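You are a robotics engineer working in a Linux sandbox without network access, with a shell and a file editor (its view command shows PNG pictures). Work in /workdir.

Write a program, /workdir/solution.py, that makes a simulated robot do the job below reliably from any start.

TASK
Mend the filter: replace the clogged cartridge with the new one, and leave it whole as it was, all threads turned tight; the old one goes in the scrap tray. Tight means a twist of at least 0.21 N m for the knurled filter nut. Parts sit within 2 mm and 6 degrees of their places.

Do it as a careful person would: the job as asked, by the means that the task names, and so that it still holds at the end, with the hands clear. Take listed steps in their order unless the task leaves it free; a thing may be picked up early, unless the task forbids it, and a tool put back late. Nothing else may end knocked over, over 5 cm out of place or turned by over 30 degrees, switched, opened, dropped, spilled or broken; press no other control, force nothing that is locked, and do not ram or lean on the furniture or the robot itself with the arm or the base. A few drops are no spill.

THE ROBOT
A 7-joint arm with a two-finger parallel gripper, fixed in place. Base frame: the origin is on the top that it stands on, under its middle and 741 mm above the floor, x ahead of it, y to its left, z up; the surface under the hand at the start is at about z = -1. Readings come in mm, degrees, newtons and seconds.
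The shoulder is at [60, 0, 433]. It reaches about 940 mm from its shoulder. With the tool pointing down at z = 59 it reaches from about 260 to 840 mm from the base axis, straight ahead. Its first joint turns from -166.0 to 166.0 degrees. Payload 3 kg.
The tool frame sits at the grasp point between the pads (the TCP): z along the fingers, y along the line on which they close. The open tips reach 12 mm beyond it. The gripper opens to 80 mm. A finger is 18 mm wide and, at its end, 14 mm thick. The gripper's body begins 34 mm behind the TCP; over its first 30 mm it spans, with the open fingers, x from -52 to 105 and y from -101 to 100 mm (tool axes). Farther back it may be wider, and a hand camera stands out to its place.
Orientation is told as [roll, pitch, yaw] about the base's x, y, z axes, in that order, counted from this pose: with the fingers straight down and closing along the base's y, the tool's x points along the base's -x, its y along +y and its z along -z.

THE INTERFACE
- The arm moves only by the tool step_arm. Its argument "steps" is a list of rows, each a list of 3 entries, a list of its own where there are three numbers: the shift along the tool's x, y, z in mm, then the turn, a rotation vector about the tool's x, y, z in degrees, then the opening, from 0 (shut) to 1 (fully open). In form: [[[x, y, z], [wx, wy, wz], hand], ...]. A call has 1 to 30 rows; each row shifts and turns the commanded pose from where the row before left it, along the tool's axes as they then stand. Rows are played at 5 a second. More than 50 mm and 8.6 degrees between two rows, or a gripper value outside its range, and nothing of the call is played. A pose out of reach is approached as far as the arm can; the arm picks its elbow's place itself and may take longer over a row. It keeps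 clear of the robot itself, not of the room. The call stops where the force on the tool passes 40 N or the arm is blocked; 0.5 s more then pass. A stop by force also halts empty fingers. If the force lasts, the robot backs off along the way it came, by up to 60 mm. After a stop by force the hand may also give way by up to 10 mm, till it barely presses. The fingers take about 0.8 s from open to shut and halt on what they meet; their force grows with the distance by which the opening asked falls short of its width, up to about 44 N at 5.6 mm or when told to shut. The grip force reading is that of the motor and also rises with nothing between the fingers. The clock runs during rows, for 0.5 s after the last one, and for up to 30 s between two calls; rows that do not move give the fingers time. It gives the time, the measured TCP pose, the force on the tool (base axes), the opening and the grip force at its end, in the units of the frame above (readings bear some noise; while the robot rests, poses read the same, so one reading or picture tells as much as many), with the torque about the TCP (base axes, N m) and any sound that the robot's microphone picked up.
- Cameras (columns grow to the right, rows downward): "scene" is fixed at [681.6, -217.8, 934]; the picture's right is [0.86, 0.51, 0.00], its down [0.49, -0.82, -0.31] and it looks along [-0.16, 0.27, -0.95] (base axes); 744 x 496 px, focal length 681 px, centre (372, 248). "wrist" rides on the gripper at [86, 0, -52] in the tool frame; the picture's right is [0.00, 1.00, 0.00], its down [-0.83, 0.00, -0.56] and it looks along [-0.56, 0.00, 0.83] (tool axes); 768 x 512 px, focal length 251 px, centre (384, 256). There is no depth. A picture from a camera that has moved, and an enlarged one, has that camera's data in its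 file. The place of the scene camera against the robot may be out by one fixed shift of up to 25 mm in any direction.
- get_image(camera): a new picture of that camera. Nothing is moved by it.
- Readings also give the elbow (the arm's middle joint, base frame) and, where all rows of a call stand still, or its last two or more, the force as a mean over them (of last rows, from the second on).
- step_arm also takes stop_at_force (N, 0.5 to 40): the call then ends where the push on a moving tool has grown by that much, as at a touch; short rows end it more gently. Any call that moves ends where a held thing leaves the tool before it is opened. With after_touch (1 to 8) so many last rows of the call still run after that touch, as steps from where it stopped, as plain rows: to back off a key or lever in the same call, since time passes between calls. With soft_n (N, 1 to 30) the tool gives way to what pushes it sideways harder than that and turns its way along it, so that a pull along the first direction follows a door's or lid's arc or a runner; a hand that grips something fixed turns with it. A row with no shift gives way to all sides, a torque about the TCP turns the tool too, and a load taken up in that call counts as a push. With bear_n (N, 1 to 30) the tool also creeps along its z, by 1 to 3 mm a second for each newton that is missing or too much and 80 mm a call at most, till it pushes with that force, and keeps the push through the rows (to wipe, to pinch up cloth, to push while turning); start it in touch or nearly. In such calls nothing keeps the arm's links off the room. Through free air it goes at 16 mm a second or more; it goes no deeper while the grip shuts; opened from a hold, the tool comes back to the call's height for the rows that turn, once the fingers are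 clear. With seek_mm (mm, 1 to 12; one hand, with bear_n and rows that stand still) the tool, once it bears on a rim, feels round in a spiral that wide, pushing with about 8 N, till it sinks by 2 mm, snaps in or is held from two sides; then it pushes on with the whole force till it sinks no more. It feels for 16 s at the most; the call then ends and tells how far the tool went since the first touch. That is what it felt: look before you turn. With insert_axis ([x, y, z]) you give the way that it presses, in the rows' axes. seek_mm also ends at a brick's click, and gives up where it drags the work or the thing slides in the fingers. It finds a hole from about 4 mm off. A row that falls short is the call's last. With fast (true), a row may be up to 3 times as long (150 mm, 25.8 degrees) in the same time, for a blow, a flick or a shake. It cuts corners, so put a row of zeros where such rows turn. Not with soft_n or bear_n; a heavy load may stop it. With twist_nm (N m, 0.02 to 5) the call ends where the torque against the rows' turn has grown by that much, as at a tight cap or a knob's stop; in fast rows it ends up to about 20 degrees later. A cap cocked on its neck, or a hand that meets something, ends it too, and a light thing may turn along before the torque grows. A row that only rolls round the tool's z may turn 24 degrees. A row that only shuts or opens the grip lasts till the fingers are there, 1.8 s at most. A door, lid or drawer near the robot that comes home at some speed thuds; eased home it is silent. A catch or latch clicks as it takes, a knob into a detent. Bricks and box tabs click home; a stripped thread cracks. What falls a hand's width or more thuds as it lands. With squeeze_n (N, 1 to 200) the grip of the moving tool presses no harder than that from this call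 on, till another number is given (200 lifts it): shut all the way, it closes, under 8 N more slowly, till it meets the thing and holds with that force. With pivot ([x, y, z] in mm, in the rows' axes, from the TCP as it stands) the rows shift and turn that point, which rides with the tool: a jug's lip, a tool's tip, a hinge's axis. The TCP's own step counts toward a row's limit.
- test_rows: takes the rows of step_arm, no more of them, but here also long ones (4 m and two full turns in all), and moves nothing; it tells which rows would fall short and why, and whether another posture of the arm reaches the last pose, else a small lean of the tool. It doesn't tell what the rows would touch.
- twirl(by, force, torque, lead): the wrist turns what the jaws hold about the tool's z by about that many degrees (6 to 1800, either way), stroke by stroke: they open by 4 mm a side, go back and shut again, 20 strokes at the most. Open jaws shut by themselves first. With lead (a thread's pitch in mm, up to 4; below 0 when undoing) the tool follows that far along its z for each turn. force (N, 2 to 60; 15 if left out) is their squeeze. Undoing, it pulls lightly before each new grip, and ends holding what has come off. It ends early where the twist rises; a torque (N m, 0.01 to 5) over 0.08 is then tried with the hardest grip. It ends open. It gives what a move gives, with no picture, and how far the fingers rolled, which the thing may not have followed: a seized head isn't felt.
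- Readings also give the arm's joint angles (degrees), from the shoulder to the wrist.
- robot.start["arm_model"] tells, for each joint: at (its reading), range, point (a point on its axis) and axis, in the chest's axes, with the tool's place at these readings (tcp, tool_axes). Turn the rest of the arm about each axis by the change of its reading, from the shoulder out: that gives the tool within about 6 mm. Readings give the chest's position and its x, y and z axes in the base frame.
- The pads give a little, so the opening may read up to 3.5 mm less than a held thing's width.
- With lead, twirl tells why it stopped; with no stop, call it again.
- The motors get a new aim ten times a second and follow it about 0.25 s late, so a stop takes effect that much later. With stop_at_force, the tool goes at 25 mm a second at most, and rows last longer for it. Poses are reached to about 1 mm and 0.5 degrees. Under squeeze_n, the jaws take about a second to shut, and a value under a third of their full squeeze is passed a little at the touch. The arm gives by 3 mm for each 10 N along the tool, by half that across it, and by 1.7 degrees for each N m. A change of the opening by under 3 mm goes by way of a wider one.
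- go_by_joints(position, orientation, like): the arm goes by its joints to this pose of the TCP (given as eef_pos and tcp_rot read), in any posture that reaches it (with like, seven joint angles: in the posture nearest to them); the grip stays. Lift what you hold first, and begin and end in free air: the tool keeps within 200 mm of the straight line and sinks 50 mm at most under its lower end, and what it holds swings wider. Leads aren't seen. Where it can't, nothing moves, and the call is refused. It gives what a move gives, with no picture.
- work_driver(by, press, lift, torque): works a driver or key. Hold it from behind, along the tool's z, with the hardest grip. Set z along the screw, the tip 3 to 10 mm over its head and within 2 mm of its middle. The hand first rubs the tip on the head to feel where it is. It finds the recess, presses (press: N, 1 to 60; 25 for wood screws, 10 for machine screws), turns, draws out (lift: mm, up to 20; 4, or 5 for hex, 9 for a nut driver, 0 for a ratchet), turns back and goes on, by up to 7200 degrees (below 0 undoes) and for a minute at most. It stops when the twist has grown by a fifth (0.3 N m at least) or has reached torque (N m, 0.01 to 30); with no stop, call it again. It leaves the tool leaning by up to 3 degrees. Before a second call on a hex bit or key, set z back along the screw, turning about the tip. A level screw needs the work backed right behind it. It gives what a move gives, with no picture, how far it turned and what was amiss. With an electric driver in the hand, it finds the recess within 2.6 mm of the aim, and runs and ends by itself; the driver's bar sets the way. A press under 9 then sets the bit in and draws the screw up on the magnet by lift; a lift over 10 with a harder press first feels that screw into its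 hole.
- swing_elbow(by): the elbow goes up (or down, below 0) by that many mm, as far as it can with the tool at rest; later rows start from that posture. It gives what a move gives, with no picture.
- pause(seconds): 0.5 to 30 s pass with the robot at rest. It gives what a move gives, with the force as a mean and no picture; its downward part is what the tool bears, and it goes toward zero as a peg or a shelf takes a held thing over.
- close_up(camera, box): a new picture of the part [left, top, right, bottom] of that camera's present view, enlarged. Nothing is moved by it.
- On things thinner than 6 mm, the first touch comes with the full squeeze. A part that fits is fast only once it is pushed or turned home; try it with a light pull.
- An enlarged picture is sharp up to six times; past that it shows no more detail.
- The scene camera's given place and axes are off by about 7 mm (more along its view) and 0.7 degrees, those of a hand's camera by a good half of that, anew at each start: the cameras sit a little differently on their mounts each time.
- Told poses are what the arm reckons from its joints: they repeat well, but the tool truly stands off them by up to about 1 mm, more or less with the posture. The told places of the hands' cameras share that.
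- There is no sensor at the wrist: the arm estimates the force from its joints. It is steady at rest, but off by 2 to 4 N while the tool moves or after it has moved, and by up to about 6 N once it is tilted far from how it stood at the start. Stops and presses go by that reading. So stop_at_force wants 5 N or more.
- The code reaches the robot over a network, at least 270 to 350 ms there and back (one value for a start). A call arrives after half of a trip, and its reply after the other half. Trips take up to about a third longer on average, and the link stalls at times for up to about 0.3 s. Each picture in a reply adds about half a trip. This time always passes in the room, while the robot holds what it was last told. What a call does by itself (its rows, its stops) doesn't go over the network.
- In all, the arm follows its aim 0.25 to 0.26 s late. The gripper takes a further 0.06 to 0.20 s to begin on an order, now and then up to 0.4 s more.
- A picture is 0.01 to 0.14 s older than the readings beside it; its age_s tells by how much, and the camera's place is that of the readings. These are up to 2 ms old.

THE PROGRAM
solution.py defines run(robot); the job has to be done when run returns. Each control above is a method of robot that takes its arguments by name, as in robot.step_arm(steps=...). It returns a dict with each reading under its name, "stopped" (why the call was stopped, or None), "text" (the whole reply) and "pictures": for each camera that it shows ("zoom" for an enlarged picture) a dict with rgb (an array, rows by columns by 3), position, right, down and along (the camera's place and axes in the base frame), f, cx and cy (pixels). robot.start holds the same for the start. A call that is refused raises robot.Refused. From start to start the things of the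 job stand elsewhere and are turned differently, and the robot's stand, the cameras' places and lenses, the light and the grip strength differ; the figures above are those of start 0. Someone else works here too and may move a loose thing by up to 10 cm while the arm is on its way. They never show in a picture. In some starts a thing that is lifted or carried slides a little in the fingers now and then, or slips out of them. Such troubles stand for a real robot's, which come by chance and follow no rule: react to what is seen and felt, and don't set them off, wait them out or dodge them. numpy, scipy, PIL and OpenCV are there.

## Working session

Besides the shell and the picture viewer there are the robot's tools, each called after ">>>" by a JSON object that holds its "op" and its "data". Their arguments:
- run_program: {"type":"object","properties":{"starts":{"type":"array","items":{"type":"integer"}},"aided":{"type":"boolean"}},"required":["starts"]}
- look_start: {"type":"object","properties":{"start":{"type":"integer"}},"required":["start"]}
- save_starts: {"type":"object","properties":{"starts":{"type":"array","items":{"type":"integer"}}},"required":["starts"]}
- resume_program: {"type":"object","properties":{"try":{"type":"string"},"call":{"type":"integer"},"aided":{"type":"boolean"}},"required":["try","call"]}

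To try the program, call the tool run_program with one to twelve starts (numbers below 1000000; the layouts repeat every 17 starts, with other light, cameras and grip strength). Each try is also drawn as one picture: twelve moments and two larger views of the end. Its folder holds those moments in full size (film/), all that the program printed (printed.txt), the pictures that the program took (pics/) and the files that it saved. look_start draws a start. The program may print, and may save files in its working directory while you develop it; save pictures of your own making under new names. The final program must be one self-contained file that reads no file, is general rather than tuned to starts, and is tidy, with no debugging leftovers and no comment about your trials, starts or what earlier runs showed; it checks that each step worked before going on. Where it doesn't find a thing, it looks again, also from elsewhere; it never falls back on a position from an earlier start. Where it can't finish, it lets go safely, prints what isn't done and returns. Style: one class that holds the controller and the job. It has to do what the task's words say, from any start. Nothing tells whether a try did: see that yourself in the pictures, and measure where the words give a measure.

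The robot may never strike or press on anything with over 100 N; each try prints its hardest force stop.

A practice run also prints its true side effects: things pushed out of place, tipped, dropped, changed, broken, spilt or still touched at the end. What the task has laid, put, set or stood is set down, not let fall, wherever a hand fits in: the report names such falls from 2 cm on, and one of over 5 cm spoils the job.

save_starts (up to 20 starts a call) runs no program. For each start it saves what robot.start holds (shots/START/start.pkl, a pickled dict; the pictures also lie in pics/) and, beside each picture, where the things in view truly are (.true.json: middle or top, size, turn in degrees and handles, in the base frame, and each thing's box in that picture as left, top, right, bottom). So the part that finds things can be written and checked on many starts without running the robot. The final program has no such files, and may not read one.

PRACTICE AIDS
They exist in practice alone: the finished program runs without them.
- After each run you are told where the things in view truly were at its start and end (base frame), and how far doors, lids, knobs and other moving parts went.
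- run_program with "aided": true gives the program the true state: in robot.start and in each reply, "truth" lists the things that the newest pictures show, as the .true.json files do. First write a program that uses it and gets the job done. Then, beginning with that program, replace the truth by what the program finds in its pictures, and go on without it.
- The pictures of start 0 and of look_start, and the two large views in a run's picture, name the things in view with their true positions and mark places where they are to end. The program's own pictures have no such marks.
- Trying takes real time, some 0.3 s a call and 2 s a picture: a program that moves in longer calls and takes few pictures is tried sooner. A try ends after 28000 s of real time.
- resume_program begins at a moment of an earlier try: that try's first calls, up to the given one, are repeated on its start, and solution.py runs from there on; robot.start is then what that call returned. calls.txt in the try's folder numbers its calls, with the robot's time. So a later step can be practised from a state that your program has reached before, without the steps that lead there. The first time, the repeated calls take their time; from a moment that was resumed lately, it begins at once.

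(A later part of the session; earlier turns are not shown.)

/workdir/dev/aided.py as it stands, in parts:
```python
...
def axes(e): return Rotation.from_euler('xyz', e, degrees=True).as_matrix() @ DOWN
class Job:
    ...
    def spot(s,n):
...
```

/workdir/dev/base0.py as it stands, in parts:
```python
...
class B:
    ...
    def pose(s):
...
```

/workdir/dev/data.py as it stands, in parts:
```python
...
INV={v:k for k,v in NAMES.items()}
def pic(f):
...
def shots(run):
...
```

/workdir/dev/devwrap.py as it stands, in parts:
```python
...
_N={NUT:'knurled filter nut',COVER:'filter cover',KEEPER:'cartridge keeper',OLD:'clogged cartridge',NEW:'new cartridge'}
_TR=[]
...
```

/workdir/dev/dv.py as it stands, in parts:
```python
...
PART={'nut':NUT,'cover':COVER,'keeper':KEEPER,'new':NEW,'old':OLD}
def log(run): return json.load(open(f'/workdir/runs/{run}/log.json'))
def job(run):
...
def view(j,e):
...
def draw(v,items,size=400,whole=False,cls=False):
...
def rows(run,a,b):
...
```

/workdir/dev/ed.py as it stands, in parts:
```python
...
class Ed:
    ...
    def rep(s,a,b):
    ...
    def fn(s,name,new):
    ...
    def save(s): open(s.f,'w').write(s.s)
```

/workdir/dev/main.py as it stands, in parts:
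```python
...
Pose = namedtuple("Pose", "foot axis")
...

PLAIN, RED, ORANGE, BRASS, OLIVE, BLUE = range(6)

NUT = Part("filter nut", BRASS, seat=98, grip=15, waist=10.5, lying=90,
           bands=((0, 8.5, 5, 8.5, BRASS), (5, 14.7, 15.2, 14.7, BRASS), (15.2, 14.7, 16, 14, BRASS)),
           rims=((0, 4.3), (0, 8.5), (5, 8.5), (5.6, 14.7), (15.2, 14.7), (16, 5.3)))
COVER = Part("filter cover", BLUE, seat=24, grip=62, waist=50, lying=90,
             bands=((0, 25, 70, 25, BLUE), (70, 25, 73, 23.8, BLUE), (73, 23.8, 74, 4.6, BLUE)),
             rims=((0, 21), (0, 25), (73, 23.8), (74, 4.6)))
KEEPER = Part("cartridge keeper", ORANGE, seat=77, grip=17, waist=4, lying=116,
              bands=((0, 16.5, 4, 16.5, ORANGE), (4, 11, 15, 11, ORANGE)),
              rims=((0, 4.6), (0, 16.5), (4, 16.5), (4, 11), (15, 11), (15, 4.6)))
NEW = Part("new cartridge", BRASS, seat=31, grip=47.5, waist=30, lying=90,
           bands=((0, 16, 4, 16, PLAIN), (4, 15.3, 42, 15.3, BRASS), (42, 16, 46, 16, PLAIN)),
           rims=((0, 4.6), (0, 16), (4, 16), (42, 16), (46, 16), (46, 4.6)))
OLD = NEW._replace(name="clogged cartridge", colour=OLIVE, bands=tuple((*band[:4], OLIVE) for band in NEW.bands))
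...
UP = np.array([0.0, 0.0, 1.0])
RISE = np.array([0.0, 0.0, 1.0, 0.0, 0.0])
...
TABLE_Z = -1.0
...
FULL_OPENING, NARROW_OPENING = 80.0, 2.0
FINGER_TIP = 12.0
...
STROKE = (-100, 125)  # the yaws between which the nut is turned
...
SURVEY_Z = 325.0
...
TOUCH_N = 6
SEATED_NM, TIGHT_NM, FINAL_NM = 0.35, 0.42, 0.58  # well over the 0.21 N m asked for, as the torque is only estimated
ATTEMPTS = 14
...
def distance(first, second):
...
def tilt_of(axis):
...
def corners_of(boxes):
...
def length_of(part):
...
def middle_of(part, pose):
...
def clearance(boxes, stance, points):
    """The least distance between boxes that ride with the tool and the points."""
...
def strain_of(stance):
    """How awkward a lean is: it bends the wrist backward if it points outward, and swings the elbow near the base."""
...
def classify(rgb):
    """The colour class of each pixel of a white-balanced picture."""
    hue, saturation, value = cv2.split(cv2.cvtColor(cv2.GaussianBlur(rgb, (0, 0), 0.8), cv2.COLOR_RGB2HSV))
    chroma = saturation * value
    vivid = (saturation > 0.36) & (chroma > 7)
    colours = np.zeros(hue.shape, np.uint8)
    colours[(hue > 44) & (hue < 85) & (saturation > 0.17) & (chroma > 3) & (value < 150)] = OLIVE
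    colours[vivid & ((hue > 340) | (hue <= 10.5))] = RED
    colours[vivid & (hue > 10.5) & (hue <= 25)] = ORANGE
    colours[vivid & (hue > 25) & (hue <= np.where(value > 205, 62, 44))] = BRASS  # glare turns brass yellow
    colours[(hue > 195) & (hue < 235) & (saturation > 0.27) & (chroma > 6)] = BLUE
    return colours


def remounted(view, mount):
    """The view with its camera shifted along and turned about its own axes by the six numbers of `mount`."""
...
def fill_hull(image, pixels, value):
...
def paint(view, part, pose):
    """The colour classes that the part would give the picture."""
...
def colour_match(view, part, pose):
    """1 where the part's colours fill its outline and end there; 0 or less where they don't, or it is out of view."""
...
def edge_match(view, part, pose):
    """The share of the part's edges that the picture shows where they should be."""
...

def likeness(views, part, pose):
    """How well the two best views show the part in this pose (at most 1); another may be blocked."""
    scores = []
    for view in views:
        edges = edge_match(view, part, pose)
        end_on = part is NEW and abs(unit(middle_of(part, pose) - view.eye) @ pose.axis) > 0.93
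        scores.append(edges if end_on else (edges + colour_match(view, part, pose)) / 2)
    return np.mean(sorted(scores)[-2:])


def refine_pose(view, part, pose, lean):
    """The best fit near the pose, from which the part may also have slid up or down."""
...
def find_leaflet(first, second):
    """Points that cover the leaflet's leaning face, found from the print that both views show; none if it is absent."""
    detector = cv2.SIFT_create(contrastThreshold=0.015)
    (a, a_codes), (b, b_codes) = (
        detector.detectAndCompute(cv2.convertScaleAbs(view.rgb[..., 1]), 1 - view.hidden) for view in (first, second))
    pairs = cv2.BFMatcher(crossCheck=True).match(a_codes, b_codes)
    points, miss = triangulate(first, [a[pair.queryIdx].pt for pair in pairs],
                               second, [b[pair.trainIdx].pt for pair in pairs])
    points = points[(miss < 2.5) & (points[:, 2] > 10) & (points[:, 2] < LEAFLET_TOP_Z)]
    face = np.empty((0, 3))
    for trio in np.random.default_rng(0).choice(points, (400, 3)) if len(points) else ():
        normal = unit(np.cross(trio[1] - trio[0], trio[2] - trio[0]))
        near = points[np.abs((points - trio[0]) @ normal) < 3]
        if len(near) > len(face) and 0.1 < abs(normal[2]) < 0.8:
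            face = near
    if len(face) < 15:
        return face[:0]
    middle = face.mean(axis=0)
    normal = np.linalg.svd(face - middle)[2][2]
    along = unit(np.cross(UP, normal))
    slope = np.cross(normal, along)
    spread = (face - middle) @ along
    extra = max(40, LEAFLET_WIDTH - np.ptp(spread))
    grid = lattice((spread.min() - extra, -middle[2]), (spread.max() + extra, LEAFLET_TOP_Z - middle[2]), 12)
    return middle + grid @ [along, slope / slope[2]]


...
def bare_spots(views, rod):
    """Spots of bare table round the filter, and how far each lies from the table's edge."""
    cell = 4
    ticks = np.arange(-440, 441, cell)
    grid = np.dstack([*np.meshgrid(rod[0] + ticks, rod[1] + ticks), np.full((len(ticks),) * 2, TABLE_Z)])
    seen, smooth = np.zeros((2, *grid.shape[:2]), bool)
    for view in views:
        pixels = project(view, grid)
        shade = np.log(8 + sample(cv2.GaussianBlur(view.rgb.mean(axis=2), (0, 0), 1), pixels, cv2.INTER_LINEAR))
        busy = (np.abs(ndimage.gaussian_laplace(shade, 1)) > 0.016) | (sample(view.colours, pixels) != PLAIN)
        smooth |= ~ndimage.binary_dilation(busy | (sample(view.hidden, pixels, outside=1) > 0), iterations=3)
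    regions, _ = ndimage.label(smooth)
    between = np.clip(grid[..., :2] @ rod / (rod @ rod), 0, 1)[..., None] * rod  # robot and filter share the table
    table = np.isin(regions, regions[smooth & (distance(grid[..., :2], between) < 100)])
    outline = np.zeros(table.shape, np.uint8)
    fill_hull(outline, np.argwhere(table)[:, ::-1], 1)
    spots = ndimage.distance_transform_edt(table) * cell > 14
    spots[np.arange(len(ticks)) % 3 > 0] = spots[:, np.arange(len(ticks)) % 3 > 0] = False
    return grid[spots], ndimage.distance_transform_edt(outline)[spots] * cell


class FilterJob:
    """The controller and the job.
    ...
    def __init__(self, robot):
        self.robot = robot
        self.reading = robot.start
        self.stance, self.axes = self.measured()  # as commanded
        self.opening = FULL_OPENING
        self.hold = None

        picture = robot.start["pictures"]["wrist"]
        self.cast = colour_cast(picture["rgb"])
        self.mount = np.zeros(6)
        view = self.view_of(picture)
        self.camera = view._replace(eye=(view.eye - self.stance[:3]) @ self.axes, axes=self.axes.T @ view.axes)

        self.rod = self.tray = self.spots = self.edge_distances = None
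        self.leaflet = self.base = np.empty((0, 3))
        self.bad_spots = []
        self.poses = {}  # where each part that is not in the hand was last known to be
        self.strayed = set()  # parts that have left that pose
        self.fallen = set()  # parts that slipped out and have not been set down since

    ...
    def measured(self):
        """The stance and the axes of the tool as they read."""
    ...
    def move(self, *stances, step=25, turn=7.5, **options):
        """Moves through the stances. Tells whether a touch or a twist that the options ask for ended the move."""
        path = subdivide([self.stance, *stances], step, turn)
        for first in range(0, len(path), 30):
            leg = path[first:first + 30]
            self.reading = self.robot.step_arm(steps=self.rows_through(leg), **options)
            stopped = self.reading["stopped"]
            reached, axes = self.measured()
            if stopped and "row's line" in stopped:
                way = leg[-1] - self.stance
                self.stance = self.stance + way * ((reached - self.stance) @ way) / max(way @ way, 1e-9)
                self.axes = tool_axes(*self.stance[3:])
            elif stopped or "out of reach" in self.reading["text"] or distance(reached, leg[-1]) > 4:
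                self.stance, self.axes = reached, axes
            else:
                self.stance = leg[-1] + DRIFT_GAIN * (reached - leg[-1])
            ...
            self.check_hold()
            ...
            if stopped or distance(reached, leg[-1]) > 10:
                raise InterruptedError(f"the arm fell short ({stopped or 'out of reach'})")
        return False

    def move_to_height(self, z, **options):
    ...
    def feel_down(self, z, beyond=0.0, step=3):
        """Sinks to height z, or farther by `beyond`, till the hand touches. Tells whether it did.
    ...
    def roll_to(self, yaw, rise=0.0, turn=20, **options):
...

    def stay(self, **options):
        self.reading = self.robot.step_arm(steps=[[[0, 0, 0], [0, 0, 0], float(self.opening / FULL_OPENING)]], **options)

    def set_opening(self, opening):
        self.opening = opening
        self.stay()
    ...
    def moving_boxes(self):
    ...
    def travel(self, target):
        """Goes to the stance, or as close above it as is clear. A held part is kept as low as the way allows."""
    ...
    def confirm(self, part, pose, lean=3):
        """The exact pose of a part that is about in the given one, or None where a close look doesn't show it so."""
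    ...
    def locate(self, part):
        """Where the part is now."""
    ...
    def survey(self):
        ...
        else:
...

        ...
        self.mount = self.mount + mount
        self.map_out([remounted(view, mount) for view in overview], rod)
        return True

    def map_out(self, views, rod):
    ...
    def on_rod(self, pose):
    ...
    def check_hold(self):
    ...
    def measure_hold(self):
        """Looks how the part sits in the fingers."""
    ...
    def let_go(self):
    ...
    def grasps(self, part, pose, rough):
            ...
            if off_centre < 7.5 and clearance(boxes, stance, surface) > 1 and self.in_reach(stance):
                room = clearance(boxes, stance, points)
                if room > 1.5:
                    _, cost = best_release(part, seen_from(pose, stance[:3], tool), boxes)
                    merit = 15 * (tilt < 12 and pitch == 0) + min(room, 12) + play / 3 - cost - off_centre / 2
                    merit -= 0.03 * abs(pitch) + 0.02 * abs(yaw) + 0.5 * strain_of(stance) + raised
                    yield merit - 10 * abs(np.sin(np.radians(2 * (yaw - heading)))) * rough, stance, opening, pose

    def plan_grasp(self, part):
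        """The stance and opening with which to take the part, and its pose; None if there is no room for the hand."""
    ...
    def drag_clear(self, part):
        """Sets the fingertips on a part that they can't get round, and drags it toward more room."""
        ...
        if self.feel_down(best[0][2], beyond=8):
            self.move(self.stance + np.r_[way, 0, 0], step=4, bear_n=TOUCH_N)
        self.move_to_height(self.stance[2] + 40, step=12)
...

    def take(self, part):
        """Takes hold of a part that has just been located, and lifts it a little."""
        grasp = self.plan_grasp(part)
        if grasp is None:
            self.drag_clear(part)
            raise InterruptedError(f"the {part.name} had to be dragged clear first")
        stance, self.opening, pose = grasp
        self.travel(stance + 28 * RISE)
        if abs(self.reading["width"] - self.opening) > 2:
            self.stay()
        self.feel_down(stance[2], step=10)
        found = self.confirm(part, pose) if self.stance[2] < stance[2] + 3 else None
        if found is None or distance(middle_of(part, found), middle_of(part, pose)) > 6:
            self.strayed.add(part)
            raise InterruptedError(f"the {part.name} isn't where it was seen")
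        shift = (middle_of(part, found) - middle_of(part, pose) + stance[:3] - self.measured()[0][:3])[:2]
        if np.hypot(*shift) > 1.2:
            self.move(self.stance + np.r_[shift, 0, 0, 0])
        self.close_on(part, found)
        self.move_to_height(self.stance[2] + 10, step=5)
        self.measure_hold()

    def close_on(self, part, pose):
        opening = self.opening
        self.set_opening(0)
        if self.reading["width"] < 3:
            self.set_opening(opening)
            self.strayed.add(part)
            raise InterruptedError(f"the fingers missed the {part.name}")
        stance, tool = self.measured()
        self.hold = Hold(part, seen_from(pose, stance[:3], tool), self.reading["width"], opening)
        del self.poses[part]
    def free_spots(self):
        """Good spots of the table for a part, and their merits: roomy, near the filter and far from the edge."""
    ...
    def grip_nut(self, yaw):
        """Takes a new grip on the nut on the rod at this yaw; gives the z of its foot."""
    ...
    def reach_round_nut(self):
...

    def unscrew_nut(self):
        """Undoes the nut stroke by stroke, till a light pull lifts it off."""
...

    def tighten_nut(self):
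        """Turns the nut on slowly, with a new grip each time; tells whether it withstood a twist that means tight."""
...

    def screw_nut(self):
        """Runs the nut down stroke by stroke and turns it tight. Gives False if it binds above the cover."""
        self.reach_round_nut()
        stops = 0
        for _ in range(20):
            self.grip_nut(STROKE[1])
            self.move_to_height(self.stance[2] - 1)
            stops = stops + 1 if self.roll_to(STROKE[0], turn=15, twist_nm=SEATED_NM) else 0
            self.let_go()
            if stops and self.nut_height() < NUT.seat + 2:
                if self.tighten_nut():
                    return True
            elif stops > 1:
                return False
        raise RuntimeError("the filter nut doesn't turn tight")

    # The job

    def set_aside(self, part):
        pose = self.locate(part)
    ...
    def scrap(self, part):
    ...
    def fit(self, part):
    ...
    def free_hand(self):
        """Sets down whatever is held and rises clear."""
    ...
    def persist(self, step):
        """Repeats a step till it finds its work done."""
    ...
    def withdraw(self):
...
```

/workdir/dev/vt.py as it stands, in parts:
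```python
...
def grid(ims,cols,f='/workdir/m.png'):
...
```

```bash
cd /workdir/dev && python3 - <<'E'
from ed import Ed
e=Ed()
e.fn('tighten_nut','''
    def nut_withstands(self, twist):
        """Turns the nut on slowly with a new grip; tells whether it resisted with this twist."""
        self.grip_nut(50)
        resisted = self.roll_to(0, turn=3, twist_nm=twist)
        self.let_go()
        return resisted
''')
e.fn('screw_nut','''
    def screw_nut(self):
        """Runs the nut down stroke by stroke and turns it tight. Gives False if it binds above the cover."""
        self.reach_round_nut()
        stops = low_strokes = 0
        for _ in range(20):
            low_strokes += self.grip_nut(STROKE[1]) < NUT.seat + 2
            self.move_to_height(self.stance[2] - 1)
            stops = stops + 1 if self.roll_to(STROKE[0], turn=15, twist_nm=SEATED_NM) else 0
            self.let_go()
            slipping = low_strokes > 5  # more strokes than the last 2 mm of thread take
            if slipping or (stops and low_strokes):
                if self.nut_withstands(LEAST_NM if slipping else TIGHT_NM):
                    self.nut_withstands(FINAL_NM)
                    return True
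            elif stops > 1:
                return False
        raise RuntimeError("the filter nut doesn't turn tight")
''')
e.rep("SEATED_NM, TIGHT_NM, FINAL_NM = 0.35, 0.42, 0.58  # well over the 0.21 N m asked for, as the torque is only estimated",
      "LEAST_NM, SEATED_NM, TIGHT_NM, FINAL_NM = 0.28, 0.35, 0.42, 0.58  # all over 0.21 N m, as the twist is only estimated")
# guards
e.rep('''    pairs = cv2.BFMatcher(crossCheck=True).match(a_codes, b_codes)
''','''    if not (a and b):
        return np.empty((0, 3))
    pairs = cv2.BFMatcher(crossCheck=True).match(a_codes, b_codes)
''')
e.rep("    seen, smooth = np.zeros((2, *grid.shape[:2]), bool)\n","    smooth = np.zeros(grid.shape[:2], bool)\n")
e.rep('''    outline = np.zeros(table.shape, np.uint8)
    fill_hull(outline, np.argwhere(table)[:, ::-1], 1)
''','''    outline = np.zeros(table.shape, np.uint8)
    if table.any():
        fill_hull(outline, np.argwhere(table)[:, ::-1], 1)
''')
e.rep('''        self.map_out([remounted(view, mount) for view in overview], rod)
        return True
''','''        self.map_out([remounted(view, mount) for view in overview], rod)
        return len(self.spots) > 0
''')
e.fn('stay','''
    def stay(self, **options):
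        row = [[0, 0, 0], [0, 0, 0], float(self.opening / FULL_OPENING)]
        self.reading = self.robot.step_arm(steps=[row], **options)
''')
e.save()
E
cat > dragtest.py <<'E'


def _run(robot):
    j=FilterJob(robot); rng=np.random.default_rng(int(abs(robot.start['eef_pos'][1])*10))
    j.persist(j.survey); j.persist(lambda:j.locate(NEW))
    for p in (NUT,COVER,KEEPER): j.persist(lambda:j.set_aside(p))
    def drag(p):
        j.locate(p); a=robot.T[_N[p]]; j.drag_clear(p); j.free_hand(); j.locate(p); b=robot.T[_N[p]]; _TR.append(f"DROP drag {p.name} {a['centre']} {a['tilt']} -> {b['centre']} {b['tilt']}")
    for p in (KEEPER,NUT):
        try:
            drag(p)
            j.take(p); sp,m=j.free_spots(); q=sp[np.argmin(distance(sp[:,:2],[520,j.rod[1]-60]))]
            j.travel(np.r_[q[:2],30,75,0]); j.hold=j.hold._replace(width=200)
            try: j.check_hold()
            except InterruptedError: pass
            j.free_hand(); drag(p); j.persist(lambda:j.set_aside(p))
        except (RuntimeError,InterruptedError) as e: _TR.append(f"DROP FAILED {e}"); j.strayed.add(p); j.withdraw()
    j.locate(OLD); j.take(OLD); j.travel(np.r_[j.tray.middle[:2],90,45,-30]); j.hold=j.hold._replace(width=200)
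    try: j.check_hold()
    except InterruptedError: pass
    j.free_hand(); j.persist(lambda:j.scrap(OLD))
print=lambda *a:None
E
cat main.py devwrap.py dragtest.py > ../solution.py
```

```text
(no output)
```

>>> {"op": "run_program", "data": {"starts": [17,19], "aided": true}}

```text
start 17: the program ran to its end; ended at 1229 s after 646 calls; force stops 2, the hardest at 43 N; side effects: wf scrap was pushed out of place; picture: runs/017_start17/film.png
truly, at the start (base frame, mm): new cartridge middle [553.0, -78.0, 22.0], turned 94.0 degrees; filter cover middle [610.0, 39.0, 61.0], turned 0.0 degrees; knurled filter nut middle [610.0, 39.0, 106.0], turned 0.0 degrees; scrap tray top [460.0, 49.0, 3.0], turned 180.0 degrees; scrap tray middle [460.0, 49.0, 10.0], turned 0.0 degrees; blue cloth middle [241.0, 128.0, 15.0], its own corners [[238.0, 183.0, -1.0], [208.0, 139.0, -1.0], [244.0, 48.0, 1.0], [312.0, 134.0, 0.0]], 24% lying open; filter leaflet middle [648.0, 293.0, 131.0], turned -16.0 degrees; red cloth middle [241.0, -47.0, 16.0], its own corners [[302.0, -57.0, -1.0], [230.0, -118.0, 1.0], [193.0, -23.0, -1.0], [191.0, -45.0, 59.0]], 20% lying open
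truly, at the end (base frame, mm): new cartridge middle [553.0, -78.0, 22.0], turned 94.0 degrees; cartridge keeper middle [544.0, 4.0, 6.0], turned 146.0 degrees; filter cover middle [711.0, -18.0, 36.0], turned 0.0 degrees; knurled filter nut middle [402.0, -57.0, 7.0], turned 170.0 degrees; clogged cartridge middle [531.0, 163.0, 18.0], turned 150.0 degrees; scrap tray top [531.0, 163.0, 3.0], turned -113.0 degrees; filter leaflet middle [652.0, 303.0, 131.0], turned -18.0 degrees; scrap tray middle [531.0, 163.0, 10.0], turned 67.0 degrees; blue cloth middle [241.0, 128.0, 15.0], its own corners [[238.0, 183.0, -1.0], [208.0, 139.0, -1.0], [244.0, 48.0, 1.0], [312.0, 134.0, 0.0]], 24% lying open

start 19: the program ran to its end; ended at 1096 s after 604 calls; force stops 1, the hardest at 40 N; side effects: none; picture: runs/017_start19/film.png
truly, at the start (base frame, mm): new cartridge middle [490.0, -44.0, 22.0], turned 171.0 degrees; filter cover middle [610.0, -61.0, 61.0], turned 0.0 degrees; knurled filter nut middle [610.0, -61.0, 106.0], turned 0.0 degrees; scrap tray top [565.0, -165.0, 3.0], turned 130.0 degrees; red cloth middle [241.0, -147.0, 16.0], its own corners [[302.0, -157.0, -1.0], [230.0, -218.0, 1.0], [193.0, -123.0, -1.0], [191.0, -145.0, 59.0]], 20% lying open; scrap tray middle [565.0, -165.0, 10.0], turned -50.0 degrees
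truly, at the end (base frame, mm): new cartridge middle [490.0, -44.0, 22.0], turned 171.0 degrees; cartridge keeper middle [516.0, -74.0, 6.0], turned 168.0 degrees; filter cover middle [530.0, 27.0, 36.0], turned 0.0 degrees; knurled filter nut middle [424.0, -113.0, 7.0], turned -14.0 degrees; clogged cartridge middle [565.0, -165.0, 19.0], turned -60.0 degrees; scrap tray top [565.0, -166.0, 3.0], turned 130.0 degrees; scrap tray middle [565.0, -166.0, 10.0], turned -50.0 degrees; filter leaflet middle [686.0, 170.0, 131.0], turned -18.0 degrees; blue cloth middle [241.0, 28.0, 15.0], its own corners [[238.0, 83.0, -1.0], [208.0, 39.0, -1.0], [244.0, -52.0, 1.0], [312.0, 34.0, 0.0]], 24% lying open
```

```bash
cd /workdir/dev && cp main.py ../solution.py && for s in 17 19; do echo == $s; grep -E "EXC|DROP|^mount" ../runs/017_start$s/trace.txt | sed 's/  */ /g; s/filter //; s/cartridge //; s/the arm fell short//; s/; the commanded.* at / at /' | cut -c1-170; done; python3 - <<'E'
from dv import *
for k in ('leaflet','tray'):
  last=None
  for e in log('017_start17'):
    for t in e.get('truth') or []:
        if k in t['name'] and (last is None or distance(t['centre'],last)>2): last=t['centre']; print(k,e['n'],last,e.get('eef_pos'),e.get('tcp_rot'),e['stack'][:4])
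E
```

```text
== 17
mount [-3.2 -2.6 5.7 0.3 -0.3 0.2] rod [610.8 38.1] leaflet 1008 spots 904 tray [461. 48.9 0. ]
DROP drag keeper [591.0, 150.0, 6.0] 0 -> [630.0, 141.0, 6.0] 0
DROP drag keeper [544.0, 26.0, 10.0] 16 -> [544.0, 4.0, 6.0] 0
DROP drag nut [517.0, 162.0, 7.0] 0 -> [479.0, 163.0, 7.0] 0
256 t454 EXC UNTWIST [19.7, -25.6, 2.0, 149.7, 1.2, 55.8, 20.8] None
DROP drag nut [402.0, -55.0, 7.0] 180 -> [402.0, -57.0, 7.0] 180
296 t529 EXC the nut isn't where it was seen at [405.4 -61.4 15.2 55.2 -74.6]
316 t570 EXC the nut isn't where it was seen at [403.9 -62.2 15. 54.7 -75.2]
336 t612 EXC the nut isn't where it was seen at [403.8 -61.5 15.3 55. -74.9]
356 t653 EXC the nut isn't where it was seen at [402.9 -61.4 15. 55. -74.8]
376 t694 EXC the nut isn't where it was seen at [403. -61.7 15.2 55.1 -74.7]
396 t735 EXC the nut isn't where it was seen at [403.9 -61.7 14.6 55.1 -74.7]
416 t776 EXC the nut isn't where it was seen at [403.1 -60.9 15.5 55.3 -74.8]
436 t818 EXC the nut isn't where it was seen at [403.8 -61.1 14.9 54.9 -75.1]
456 t859 EXC the nut isn't where it was seen at [403.9 -61.5 15.2 55. -75.1]
476 t900 EXC the nut isn't where it was seen at [403.8 -61.7 15.3 55.1 -74.9]
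496 t943 EXC the nut isn't where it was seen at [403. -61.7 15.3 55. -75. ]
516 t984 EXC the nut isn't where it was seen at [403. -61.7 15.4 55. -75.2]
536 t1026 EXC the nut isn't where it was seen at [403.3 -61.2 15.2 55.1 -74.9]
556 t1066 EXC the nut isn't where it was seen at [404.2 -61.3 14.8 55. -75. ]
DROP FAILED too many attempts failed
561 t1081 EXC UNTWIST [19.3, -25.7, 2.5, 149.7, 1.1, 56.0, 21.0] None
595 t1143 EXC the clogged doesn't sit in the fingers as it should at [432.6 62.9 31.6 0. -0.3]
601 t1151 EXC  (stopped in row 4: the force on the tool passed its limit at 43 N (the readings are from after the stop) at [576.3 144.2 43.1 0.5 58.7]
604 t1156 EXC the clogged slipped out of the fingers at [498.4 156.4 43.5 -0.2 60.1]
605 t1157 EXC  (out of reach) at [492.6 154.3 96.2 0. 60.6]
== 19
mount [ 2.8 0.7 2.3 0. 0.2 -0.2] rod [609.6 -61.2] leaflet 984 spots 955 tray [ 564.2 -164.6 0. ]
DROP drag keeper [687.0, -141.0, 6.0] 0 -> [708.0, -176.0, 6.0] 0
DROP drag keeper [516.0, -60.0, 11.0] 115 -> [516.0, -74.0, 6.0] 180
218 t376 EXC the keeper isn't where it was seen at [515.7 -74.4 12.7 0.2 -44.7]
237 t411 EXC the keeper isn't where it was seen at [515.8 -73.7 12.5 -0.2 -45.1]
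256 t447 EXC the keeper isn't where it was seen at [516. -75.6 12.6 -0.2 -44.9]
260 t456 EXC UNTWIST [-42.9, -18.7, -1.4, 143.6, -0.6, 54.9, -43.9] None
277 t488 EXC the keeper isn't where it was seen at [516.4 -73.2 12.6 -0.2 -45.1]
296 t523 EXC the keeper isn't where it was seen at [516.5 -73.7 13.2 0.2 -45. ]
315 t559 EXC the keeper isn't where it was seen at [516.1 -74.1 12.6 0. -44.8]
334 t596 EXC the keeper isn't where it was seen at [515.3 -75.7 12.8 0.1 -45.1]
338 t605 EXC UNTWIST [-42.8, -18.6, -1.5, 143.4, -0.6, 55.4, -44.1] None
355 t637 EXC the keeper isn't where it was seen at [516.4 -74.5 12.4 0. -44.7]
374 t672 EXC the keeper isn't where it was seen at [515.9 -73.8 13.3 0.1 -45. ]
393 t708 EXC the keeper isn't where it was seen at [516.8 -74.3 12.8 0.1 -44.9]
412 t744 EXC the keeper isn't where it was seen at [516.1 -74.6 12.3 0.2 -44.9]
416 t753 EXC UNTWIST [-42.8, -18.6, -1.6, 143.5, -0.5, 55.0, -44.3] None
433 t784 EXC the keeper isn't where it was seen at [516.8 -74.2 12.6 -0.1 -45. ]
452 t820 EXC the keeper isn't where it was seen at [516.6 -74.1 13. 0.1 -44.7]
471 t856 EXC the keeper isn't where it was seen at [516.2 -74.2 12.4 0. -45.1]
DROP FAILED too many attempts failed
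DROP drag nut [734.0, -84.0, 7.0] 0 -> [743.0, -86.0, 7.0] 0
535 t977 EXC UNTWIST [-42.7, -18.7, -1.7, 143.5, -0.4, 55.1, -44.2] None
DROP drag nut [455.0, -95.0, 7.0] 0 -> [424.0, -113.0, 7.0] 0
leaflet 0 [648.0, 293.0, 131.0] [421.9, 144.7, 313.4] [0.0, 0.2, -0.2] ['run']
leaflet 598 [651.0, 301.0, 131.0] [552.3, 144.4, 33.2] [0.0, -0.1, 60.0] ['move', 'travel', 'set_down', 'put_on_table']
leaflet 601 [652.0, 303.0, 131.0] [576.3, 144.2, 43.1] [2.7, 0.5, 58.7] ['move', 'travel', 'set_down', 'put_on_table']
tray 0 [460.0, 49.0, 10.0] [421.9, 144.7, 313.4] [0.0, 0.2, -0.2] ['run']
tray 593 [460.0, 35.0, 10.0] [431.8, 62.0, 22.4] [-0.2, 0.0, -0.3] ['stay', 'set_opening', 'close_on', 'take']
tray 594 [461.0, 36.0, 19.0] [432.6, 62.9, 31.6] [-0.1, 0.0, -0.3] ['move', 'move_to_height', 'take', 'scrap']
tray 597 [460.0, 35.0, 40.0] [432.2, 61.9, 53.2] [-0.1, 0.0, -0.3] ['move', 'travel', 'set_down', 'put_on_table']
tray 598 [591.0, 155.0, 20.0] [552.3, 144.4, 33.2] [0.0, -0.1, 60.0] ['move', 'travel', 'set_down', 'put_on_table']
tray 601 [613.0, 154.0, 24.0] [576.3, 144.2, 43.1] [2.7, 0.5, 58.7] ['move', 'travel', 'set_down', 'put_on_table']
tray 602 [605.0, 148.0, 10.0] None None ['best_in_reach', 'plan_set_down', 'put_on_table', 'free_hand']
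tray 603 [534.0, 164.0, 9.0] [498.2, 156.0, 44.0] [-1.4, -0.4, 60.2] ['move', 'travel', 'set_down', 'put_on_table']
tray 604 [531.0, 164.0, 10.0] [498.4, 156.4, 43.5] [-1.3, -0.2, 60.1] ['stay', 'set_opening', 'let_go', 'check_hold']
```

```bash
cd /workdir/dev && python3 - <<'E'
from dv import *
rows('017_start19',212,218); rows('017_start17',291,296)
for e in log('017_start19'):
    if 'passed its limit' in (e.get('stopped') or ''): rows('017_start19',e['n']-2,e['n'])
ims=[]
for run,n,k in (('017_start19',218,'keeper'),('017_start17',296,'nut')):
    j=job(run); SS=shots(run); s=[s for s in SS if s['n']<=n][-1]; v=view(j,s); P=PART[k]; c=np.array(s['T'][k]['centre']); p0=Pose(c+UP*length_of(P)/2,-UP); p=refine_pose(v,P,p0,3)
    print(s['n'],c,middle_of(P,p),tilt_of(p.axis),colour_match(v,P,p),edge_match(v,P,p))
    s=[s for s in SS if s['n']<=n][-2]
    ims+=[draw(v,[(P,p)],330),draw(v,[(P,p)],330,cls=True),draw(view(j,s),[(P,p)],330)]
grid(ims,3)
E
grep -E "^(21[0-8]) " ../runs/017_start19/trace.txt | sed 's/  */ /g' | cut -c1-130;grep -E "^(29[0-6]) " ../runs/017_start17/trace.txt | sed 's/  */ /g' | cut -c1-130
```

```text
212 363.7 [516.1, -73.9, 53.4] [0.1, -0.1, 149.9] [-2.4, -0.1, 0.1] 79.4 {} 1  ['move', 'travel', 'views_from']
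215 366.9 [515.2, -73.9, 109.8] [0.1, 0.1, 149.9] [0.4, -1.6, -1.4] 39.0 {} 4  ['move', 'travel', 'take']
216 373.3 [516.2, -74.1, 54.1] [0.2, 0.2, -44.8] [0.3, 0.1, -0.7] 39.0 {} 28  ['move', 'travel', 'take']
217 375.8 [515.7, -74.4, 12.7] [0.2, 0.2, -44.7] [-0.7, -1.9, -0.4] 39.0 {'stop_at_force': 6} 5  ['move', 'move_to_height', 'feel_down']
292 517.7 [402.6, -57.2, 109.8] [0.1, 0.0, 150.2] [-0.8, 0.4, 0.1] 46.0 {} 4  ['move', 'travel', 'take']
293 524.6 [405.8, -62.6, 109.8] [-0.1, 0.9, -74.3] [-0.9, 0.7, 0.1] 46.0 {} 30  ['move', 'travel', 'take']
294 527.3 [405.4, -62.1, 42.7] [0.4, 55.5, -74.6] [-3.4, -2.1, -1.4] 46.0 {} 9  ['move', 'travel', 'take']
295 529.2 [405.4, -61.4, 15.2] [0.4, 55.2, -74.6] [-2.2, -0.8, -0.4] 46.0 {'stop_at_force': 6} 3  ['move', 'move_to_height', 'feel_down']
480 870.4 [732.8, -84.4, 48.1] [-0.1, 0.1, 14.9] [0.5, -0.8, 0.1] 1.7 {} 4  ['move', 'travel', 'drag_clear']
481 873.2 [732.8, -84.7, 27.2] [-0.1, 0.0, 14.9] [-2.2, 0.1, 0.8] 1.7 {'stop_at_force': 6} 10 stopped in row 10: the force on the tool changed b ['move', 'move_to_height', 'feel_down']
482 875.2 [748.7, -88.4, 26.8] [-0.1, 0.0, 14.9] [-2.5, 0.0, 1.4] 1.7 {'bear_n': 6} 11 stopped in row 6: the force on the tool passed its ['move', 'drag_clear', 'drag']
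218 [516. -74.   6.] [513.27 -73.83   3.39] 179.94947614535093 0.0 0.12727272727272726
296 [402. -57.   7.] [403.03 -58.1    4.54] 179.9731809668211 -0.020316630095734867 0.6265060240963856
211 t361 examine cartridge keeper like 0.95 mid [516. -74.2 6.1] tilt 179.8 | err [ 0. -0.2 0.1] 180
213 t364 confirm cartridge keeper like 0.97 mid [516. -74.2 6.1] tilt 179.8 | err [ 0. -0.2 0.1] 180
213 t364 > take cartridge keeper
218 t376 confirm cartridge keeper like 0.06 NONE | true [516.0, -74.0, 6.0] 180
218 t376 EXC the cartridge keeper isn't where it was seen at [515.7 -74.4 12.7 0.2 -44.7]
218 t376 > free_hand 
290 t514 confirm filter nut like 0.85 mid [404.2 -58. 8.4] tilt 178.3 | err [ 2.2 -1. 1.4] 180
290 t514 > take filter nut
296 t529 confirm filter nut like 0.29 NONE | true [402.0, -57.0, 7.0] 180
296 t529 EXC the filter nut isn't where it was seen at [405.4 -61.4 15.2 55.2 -74.6]
296 t529 > free_hand 
```

View /workdir/m.png

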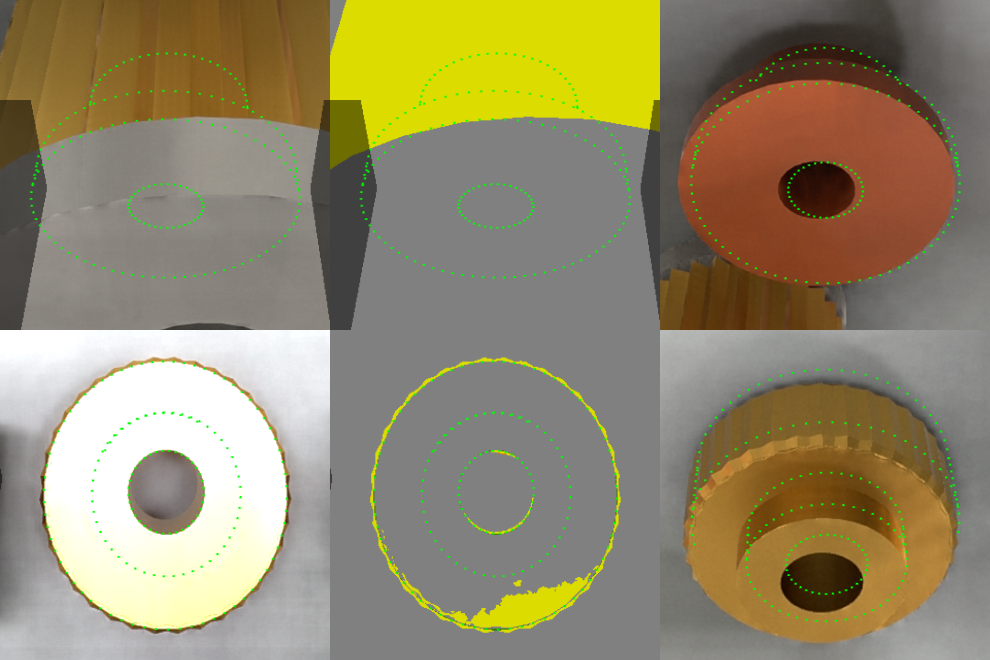

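```bash
cd /workdir/dev && python3 - <<'E'
from dv import *
s=[s for s in shots('017_start17') if s['n']==296][0]; im=pic(s['file'])['rgb']; print(im[130:400:40,330].tolist(),job('017_start17').cast)
from ed import Ed
e=Ed()
e.rep("PLAIN, RED, ORANGE, BRASS, OLIVE, BLUE = range(6)","PLAIN, RED, ORANGE, BRASS, OLIVE, BLUE = range(6)\nGLARE = 205  # the brightness from which colours are no longer true")
e.rep("np.where(value > 205, 62, 44))] = BRASS  # glare turns brass yellow","np.where(value > GLARE, 62, 44))] = BRASS")
e.fn('colour_match','''
def colour_match(view, part, pose, doubt=0.0):
    """1 where the part's colours fill its outline and end there, 0 or less where they don't.

    What can't show a colour, being turned away, out of view or in glare, counts as `doubt`.
    """
    painted = paint(view, part, pose)
    clear = view.hidden == 0
    inside = (painted != PLAIN) & clear
    if inside.sum() < max(12, (10 * view.f / distance(pose.foot, view.eye)) ** 2):
        return doubt
    size = 2 * int(1.5 + 0.06 * np.sqrt(inside.sum())) + 1
    grown = cv2.dilate(painted, np.ones((size, size), np.uint8))
    border = (grown != painted) & clear
    spill = (view.colours == grown)[border].sum() / max(border.sum(), 1)
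    return np.maximum((view.colours == painted)[inside], doubt * (view.rgb[inside, 1] > GLARE)).mean() - spill
''')
e.fn('likeness','''
def likeness(views, part, pose):
    """How well the two best views show the part in this pose (at most 1); another may be blocked."""
    edges = [edge_match(view, part, pose) for view in views]
    scores = [(share + colour_match(view, part, pose, doubt=share)) / 2 for view, share in zip(views, edges)]
    return np.mean(sorted(scores)[-2:])
''')
e.rep('''                room = clearance(boxes, stance, points)
                if room > 1.5:
                    _, cost''','''                swept = (-9, -opening / 2, -30), (9, opening / 2, FINGER_TIP)
                room = clearance(boxes if self.on_rod(pose) else np.array([*boxes, swept]), stance, points)
                if room > 1.5:
                    _, cost''')
e.rep('''+ 0.5 * strain_of(stance) + raised
''','''+ 0.5 * strain_of(stance) + raised
                    merit -= sum(40 * (distance(stance, other) < 40) for other in self.bad_grasps)
''')
e.rep("        self.bad_spots = []\n","        self.bad_spots, self.bad_grasps = [], []  # tried in vain\n")
e.fn('take','''
    def take(self, part):
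        """Takes hold of a part that has just been located, and lifts it a little."""
        grasp = self.plan_grasp(part)
        if grasp is None:
            self.drag_clear(part)
            raise InterruptedError(f"the {part.name} had to be dragged clear first")
        stance, self.opening, pose = grasp
        self.bad_grasps.append(stance)
        self.travel(stance + 28 * RISE)
        if abs(self.reading["width"] - self.opening) > 2:
            self.stay()
        self.feel_down(stance[2], step=10)
        found = self.confirm(part, pose) if self.stance[2] < stance[2] + 3 else None
        if found is None or distance(middle_of(part, found), middle_of(part, pose)) > 6:
            self.strayed.add(part)
            raise InterruptedError(f"the {part.name} isn't where it was seen")
        shift = (middle_of(part, found) - middle_of(part, pose) + stance[:3] - self.measured()[0][:3])[:2]
        if np.hypot(*shift) > 1.2:
            self.move(self.stance + np.r_[shift, 0, 0, 0])
        self.close_on(part, found)
        self.move_to_height(stance[2] + 10, step=5)
        try:
            self.measure_hold()
        except InterruptedError:
            self.feel_down(stance[2])
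            self.let_go()
            self.strayed.add(part)
            raise
        self.bad_grasps.clear()
''')
e.rep("self.move(self.stance + np.r_[way, 0, 0], step=4, bear_n=TOUCH_N)","self.move_to_height(self.stance[2] - 1.5)\n            self.move(self.stance + np.r_[way, 0, 0], step=4, stop_at_force=2.5 * TOUCH_N)")
e.save()
E
cat main.py devwrap.py dragtest.py > ../solution.py
```

```text
[[188, 176, 159], [255, 255, 233], [255, 255, 208], [255, 254, 191], [255, 255, 178], [255, 255, 158], [255, 246, 141]] [1.08 1.02 0.91]
```

>>> {"op": "run_program", "data": {"starts": [17,19], "aided": true}}

```text
start 17: the program ran to its end; ended at 668 s after 376 calls; force stops 0; side effects: none; picture: runs/018_start17/film.png
truly, at the start (base frame, mm): new cartridge middle [553.0, -78.0, 22.0], turned 94.0 degrees; filter cover middle [610.0, 39.0, 61.0], turned 0.0 degrees; knurled filter nut middle [610.0, 39.0, 106.0], turned 0.0 degrees; scrap tray top [460.0, 49.0, 3.0], turned 180.0 degrees; scrap tray middle [460.0, 49.0, 10.0], turned 0.0 degrees; blue cloth middle [241.0, 128.0, 15.0], its own corners [[238.0, 183.0, -1.0], [208.0, 139.0, -1.0], [244.0, 48.0, 1.0], [312.0, 134.0, 0.0]], 24% lying open; filter leaflet middle [648.0, 293.0, 131.0], turned -16.0 degrees; red cloth middle [241.0, -47.0, 16.0], its own corners [[302.0, -57.0, -1.0], [230.0, -118.0, 1.0], [193.0, -23.0, -1.0], [191.0, -45.0, 59.0]], 20% lying open
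truly, at the end (base frame, mm): new cartridge middle [493.0, -49.0, 22.0], turned 102.0 degrees; cartridge keeper middle [544.0, 66.0, 8.0], turned 49.0 degrees; filter cover middle [711.0, -17.0, 36.0], turned 0.0 degrees; knurled filter nut middle [616.0, -54.0, 7.0], turned 11.0 degrees; clogged cartridge middle [438.0, 69.0, 19.0], turned -107.0 degrees; scrap tray top [458.0, 49.0, 3.0], turned 180.0 degrees; scrap tray middle [458.0, 49.0, 10.0], turned 0.0 degrees; filter leaflet middle [648.0, 293.0, 131.0], turned -16.0 degrees; blue cloth middle [241.0, 128.0, 15.0], its own corners [[238.0, 183.0, -1.0], [208.0, 139.0, -1.0], [244.0, 48.0, 1.0], [312.0, 134.0, 0.0]], 24% lying open

start 19: the program ran to its end; ended at 610 s after 355 calls; force stops 0; side effects: none; picture: runs/018_start19/film.png
truly, at the start (base frame, mm): new cartridge middle [490.0, -44.0, 22.0], turned 171.0 degrees; filter cover middle [610.0, -61.0, 61.0], turned 0.0 degrees; knurled filter nut middle [610.0, -61.0, 106.0], turned 0.0 degrees; scrap tray top [565.0, -165.0, 3.0], turned 130.0 degrees; red cloth middle [241.0, -147.0, 16.0], its own corners [[302.0, -157.0, -1.0], [230.0, -218.0, 1.0], [193.0, -123.0, -1.0], [191.0, -145.0, 59.0]], 20% lying open; scrap tray middle [565.0, -165.0, 10.0], turned -50.0 degrees
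truly, at the end (base frame, mm): new cartridge middle [527.0, 31.0, 22.0], turned 174.0 degrees; cartridge keeper middle [436.0, -42.0, 6.0], turned 136.0 degrees; filter cover middle [686.0, -140.0, 36.0], turned 0.0 degrees; knurled filter nut middle [764.0, -65.0, 7.0], turned -47.0 degrees; clogged cartridge middle [549.0, -178.0, 19.0], turned -150.0 degrees; scrap tray top [567.0, -168.0, 3.0], turned 130.0 degrees; scrap tray middle [567.0, -168.0, 10.0], turned -50.0 degrees; filter leaflet middle [686.0, 170.0, 131.0], turned -18.0 degrees
```

```bash
cd /workdir/dev && cp main.py ../solution.py; cat > ex.sh <<'E'
#!/bin/bash
for d in "$@"; do echo == $d; grep -E "EXC|DROP [RFd]" $d/trace.txt | sed 's/  */ /g; s/filter //; s/cartridge //; s/the arm fell short//; s/; the commanded.* at / at /; s/ t[0-9]* EXC//; s/the //g' | cut -c1-140 | head -${N:-16}; done
E
chmod +x ex.sh; ./ex.sh ../runs/018_*
```

```text
== ../runs/018_start17
DROP drag keeper [591.0, 150.0, 6.0] 0 -> [629.0, 140.0, 6.0] 0
DROP drag keeper [543.0, 61.0, 9.0] 11 -> [544.0, 66.0, 8.0] 10
DROP drag nut [518.0, 163.0, 7.0] 0 -> [480.0, 164.0, 7.0] 0
261 UNTWIST [19.5, -25.7, 2.3, 149.6, 1.1, 56.1, 21.1] None
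DROP drag nut [569.0, -21.0, 7.0] 180 -> [571.0, -28.0, 7.0] 180
== ../runs/018_start19
DROP drag keeper [472.0, -94.0, 6.0] 0 -> [447.0, -70.0, 6.0] 0
DROP drag keeper [464.0, -16.0, 6.0] 0 -> [436.0, -42.0, 6.0] 0
DROP drag nut [734.0, -83.0, 7.0] 0 -> [754.0, -64.0, 7.0] 0
DROP FAILED nut slipped out of fingers
314 clogged slipped out of fingers at [ 560.9 -164.2 89. 0. -29.9]
```

```bash
cd /workdir/dev && wc -l main.py && awk 'length>120{print FILENAME": "FNR": "length}' main.py; python3 -m pyflakes main.py 2>&1 | head; sed -n '/    # The job/,$p' main.py
```

```text
1324 main.py
python3.13: No module named pyflakes
    # The job

    def set_aside(self, part):
        pose = self.locate(part)
        if tilt_of(pose.axis) < 10 and pose.foot[2] < TABLE_Z + 3 and not within_tray(self.tray, pose.foot):
            return True
        if part is NUT and self.on_rod(pose):
            self.unscrew_nut()
        else:
            self.take(part)
        self.put_on_table()
        return False

    def scrap(self, part):
        pose = self.locate(part)
        self.locate_tray()
        if within_tray(self.tray, middle_of(part, pose)) and surface_of(part, pose)[:, 2].min() < TRAY_FLOOR_Z + 4:
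            if part not in self.fallen or self.plan_grasp(part) is None:
                return True
        self.take(part)
        for _ in range(3):
            if self.set_down(*self.plan_set_down(*self.tray_spots()), ground=RED):
                return False
            self.locate_tray()
        raise InterruptedError("there is no free spot in the scrap tray")

    def fit(self, part):
        pose = self.locate(part)
        if part is NUT and self.on_rod(pose) and pose.foot[2] < THREAD_START_Z + 2.5:
            if self.screw_nut():
                return True
            self.unscrew_nut()
        elif self.on_rod(pose) and pose.foot[2] < part.seat + 3.5:
            self.poses[part] = self.seat_of(part)
            return True
        else:
            self.take(part)
        if self.holds_from_above():
            self.slide_on()
            if part is NUT:
                self.roll_to(STROKE[0], rise=-0.5, turn=7.5)
            self.let_go()
        else:
            self.put_on_table()
        return False

    def free_hand(self):
        """Sets down whatever is held and rises clear."""
        if self.hold and self.hold.part is NUT and self.on_rod(self.held_pose()):
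            self.let_go()
        elif self.hold:
            part = self.hold.part
            self.put_on_table()
            self.strayed.add(part)
        self.travel(np.r_[self.stance[:2], TRAVEL_Z, self.stance[3:]])

    def persist(self, step):
        """Repeats a step till it finds its work done."""
        troubled = False
        for _ in range(ATTEMPTS):
            try:
                if troubled:
                    self.free_hand()
                troubled = False
                if step():
                    return
            except (InterruptedError, self.robot.Refused) as mishap:
                print(f"Trying again: {mishap}.")
                troubled = True
        raise RuntimeError("too many attempts failed")

    def withdraw(self):
        try:
            self.free_hand()
        except (InterruptedError, RuntimeError, self.robot.Refused):
            self.hold = None
            if self.opening == 0:
                self.move_to_height(TABLE_Z, step=4, stop_at_force=TOUCH_N)
                self.set_opening(min(self.reading["width"] + 12, FULL_OPENING))
        next(self.views_from(self.stance, [(0, 0, SURVEY_Z, 0, 0)], lambda: None))

    def run(self):
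        steps = [("find the filter", self.survey),
                 ("find the new cartridge", lambda: self.locate(NEW)),
                 ("take off the nut", lambda: self.set_aside(NUT)),
                 ("take off the cover", lambda: self.set_aside(COVER)),
                 ("take off the keeper", lambda: self.set_aside(KEEPER)),
                 ("put the clogged cartridge in the scrap tray", lambda: self.scrap(OLD)),
                 ("fit the new cartridge", lambda: self.fit(NEW)),
                 ("fit the keeper", lambda: self.fit(KEEPER)),
                 ("fit the cover", lambda: self.fit(COVER)),
                 ("screw the nut on tight", lambda: self.fit(NUT)),
                 ("check that the clogged cartridge is still in the tray", lambda: self.scrap(OLD))]
        for number, (_, step) in enumerate(steps):
            try:
                self.persist(step)
            except RuntimeError as reason:
                print(f"Stopped, as {reason}. Not done: {'; '.join(name for name, _ in steps[number:])}.")
                break
        else:
            print("The filter is mended.")
        self.withdraw()


def run(robot):
    FilterJob(robot).run()
```

```bash
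cd /workdir/dev && python3 - <<'E'
from ed import Ed
e=Ed()
e.fn('withdraw','''
    def withdraw(self):
        """Leaves nothing in the hand and lifts it clear of the work."""
        with suppress(InterruptedError, RuntimeError, self.robot.Refused):
            self.free_hand()
        with suppress(InterruptedError, self.robot.Refused):
            if self.hold:
                self.feel_down(TABLE_Z)
                self.let_go()
            self.travel(np.r_[self.stance[:2], SURVEY_Z, 0, 0])
''')
e.rep('''        touched = self.feel_down(stance[2], beyond=8, step=2.5)
''','''        touched = self.feel_down(stance[2], beyond=8, step=2.5)
        if self.stance[2] > stance[2] + 5:
            self.measure_hold()
            if self.stance[2] + (corners_of(self.moving_boxes()) @ self.axes[2]).min() > spot[2] + 5:
                return False
''')
e.rep('''    # The job

    def set_aside(self, part):
''','''    # The job. Each step gives True once it sees that its work is done.

    def set_aside(self, part):
        """Gets the part to stand upright on the table."""
''')
e.rep('''    def scrap(self, part):
''','''    def scrap(self, part):
        """Gets the part into the scrap tray; if it has fallen in, it is set down anew."""
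''')
e.rep('''    def fit(self, part):
''','''    def fit(self, part):
        """Gets the part onto its seat on the rod; if it can't be taken from above, it is first stood up elsewhere."""
''')
e.save()
E
cat > seat.py <<'E'
from dv import *
import sys,os
for d in sys.argv[1:]:
    run=d.rstrip('/').split('/')[-1]; L=log(run); T={}; first={}
    for e in L:
        for t in e.get('truth') or []: T[INV[t['name']]]=t; first.setdefault(INV[t['name']],t)
    r=np.array(first['nut']['centre'][:2])
    o=[f"{k} {np.hypot(*(T[k]['centre'][:2]-r)):.0f}/{T[k]['centre'][2]-z:.0f}/{T[k]['tilt']}" for k,z in(('new',54),('keeper',84),('cover',61),('nut',106))]
    o+=[f"{k} moved {distance(T[k]['centre'],first[k]['centre']):.0f}" for k in('tray','leaflet','rcloth','bcloth') if k in T and distance(T[k]['centre'],first[k]['centre'])>3]
    tw=[f"{e['args']['twist_nm']}{'S' if e['stopped'] else '-'}"[1:] for e in L if 'twist_nm' in e['args'] and (e['stopped'] or e['args']['twist_nm']!=.35)]
    print(run[4:],*o,*tw)
E
python3 seat.py ../runs/016_*; cat main.py devwrap.py > ../solution.py
```

```text
start10 new 1/0/0 keeper 0/0/0 cover 1/0/0 nut 0/0/0 .35S .42S .58S
start11 new 0/0/0 keeper 1/0/0 cover 0/0/0 nut 0/0/0 .35S .42S .58-
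start12 new 0/0/0 keeper 1/0/0 cover 1/0/0 nut 0/0/0 .35S .42S .58-
start13 new 0/0/0 keeper 1/0/0 cover 1/0/0 nut 0/0/0 .35S .42S .58S
start14 new 1/0/0 keeper 1/0/0 cover 0/0/0 nut 0/0/0 .35S .42- .35S .42S .58-
start15 new 1/0/180 keeper 0/0/0 cover 1/0/0 nut 0/0/0 .35S .42S .58-
start16 new 0/0/0 keeper 0/0/0 cover 0/0/0 nut 0/0/0 .35S .42- .35S .42S .58-
start3 new 1/0/0 keeper 0/0/0 cover 1/0/0 nut 0/0/0 .35S .42S .58-
start4 new 0/0/0 keeper 1/0/0 cover 0/0/0 nut 0/0/0 .35S .42S .58S
start8 new 1/0/0 keeper 0/0/0 cover 1/0/0 nut 0/0/0 .35S .42S .58S
start9 new 1/0/0 keeper 1/0/0 cover 1/0/0 nut 0/0/0 .35S .42S .58S
```

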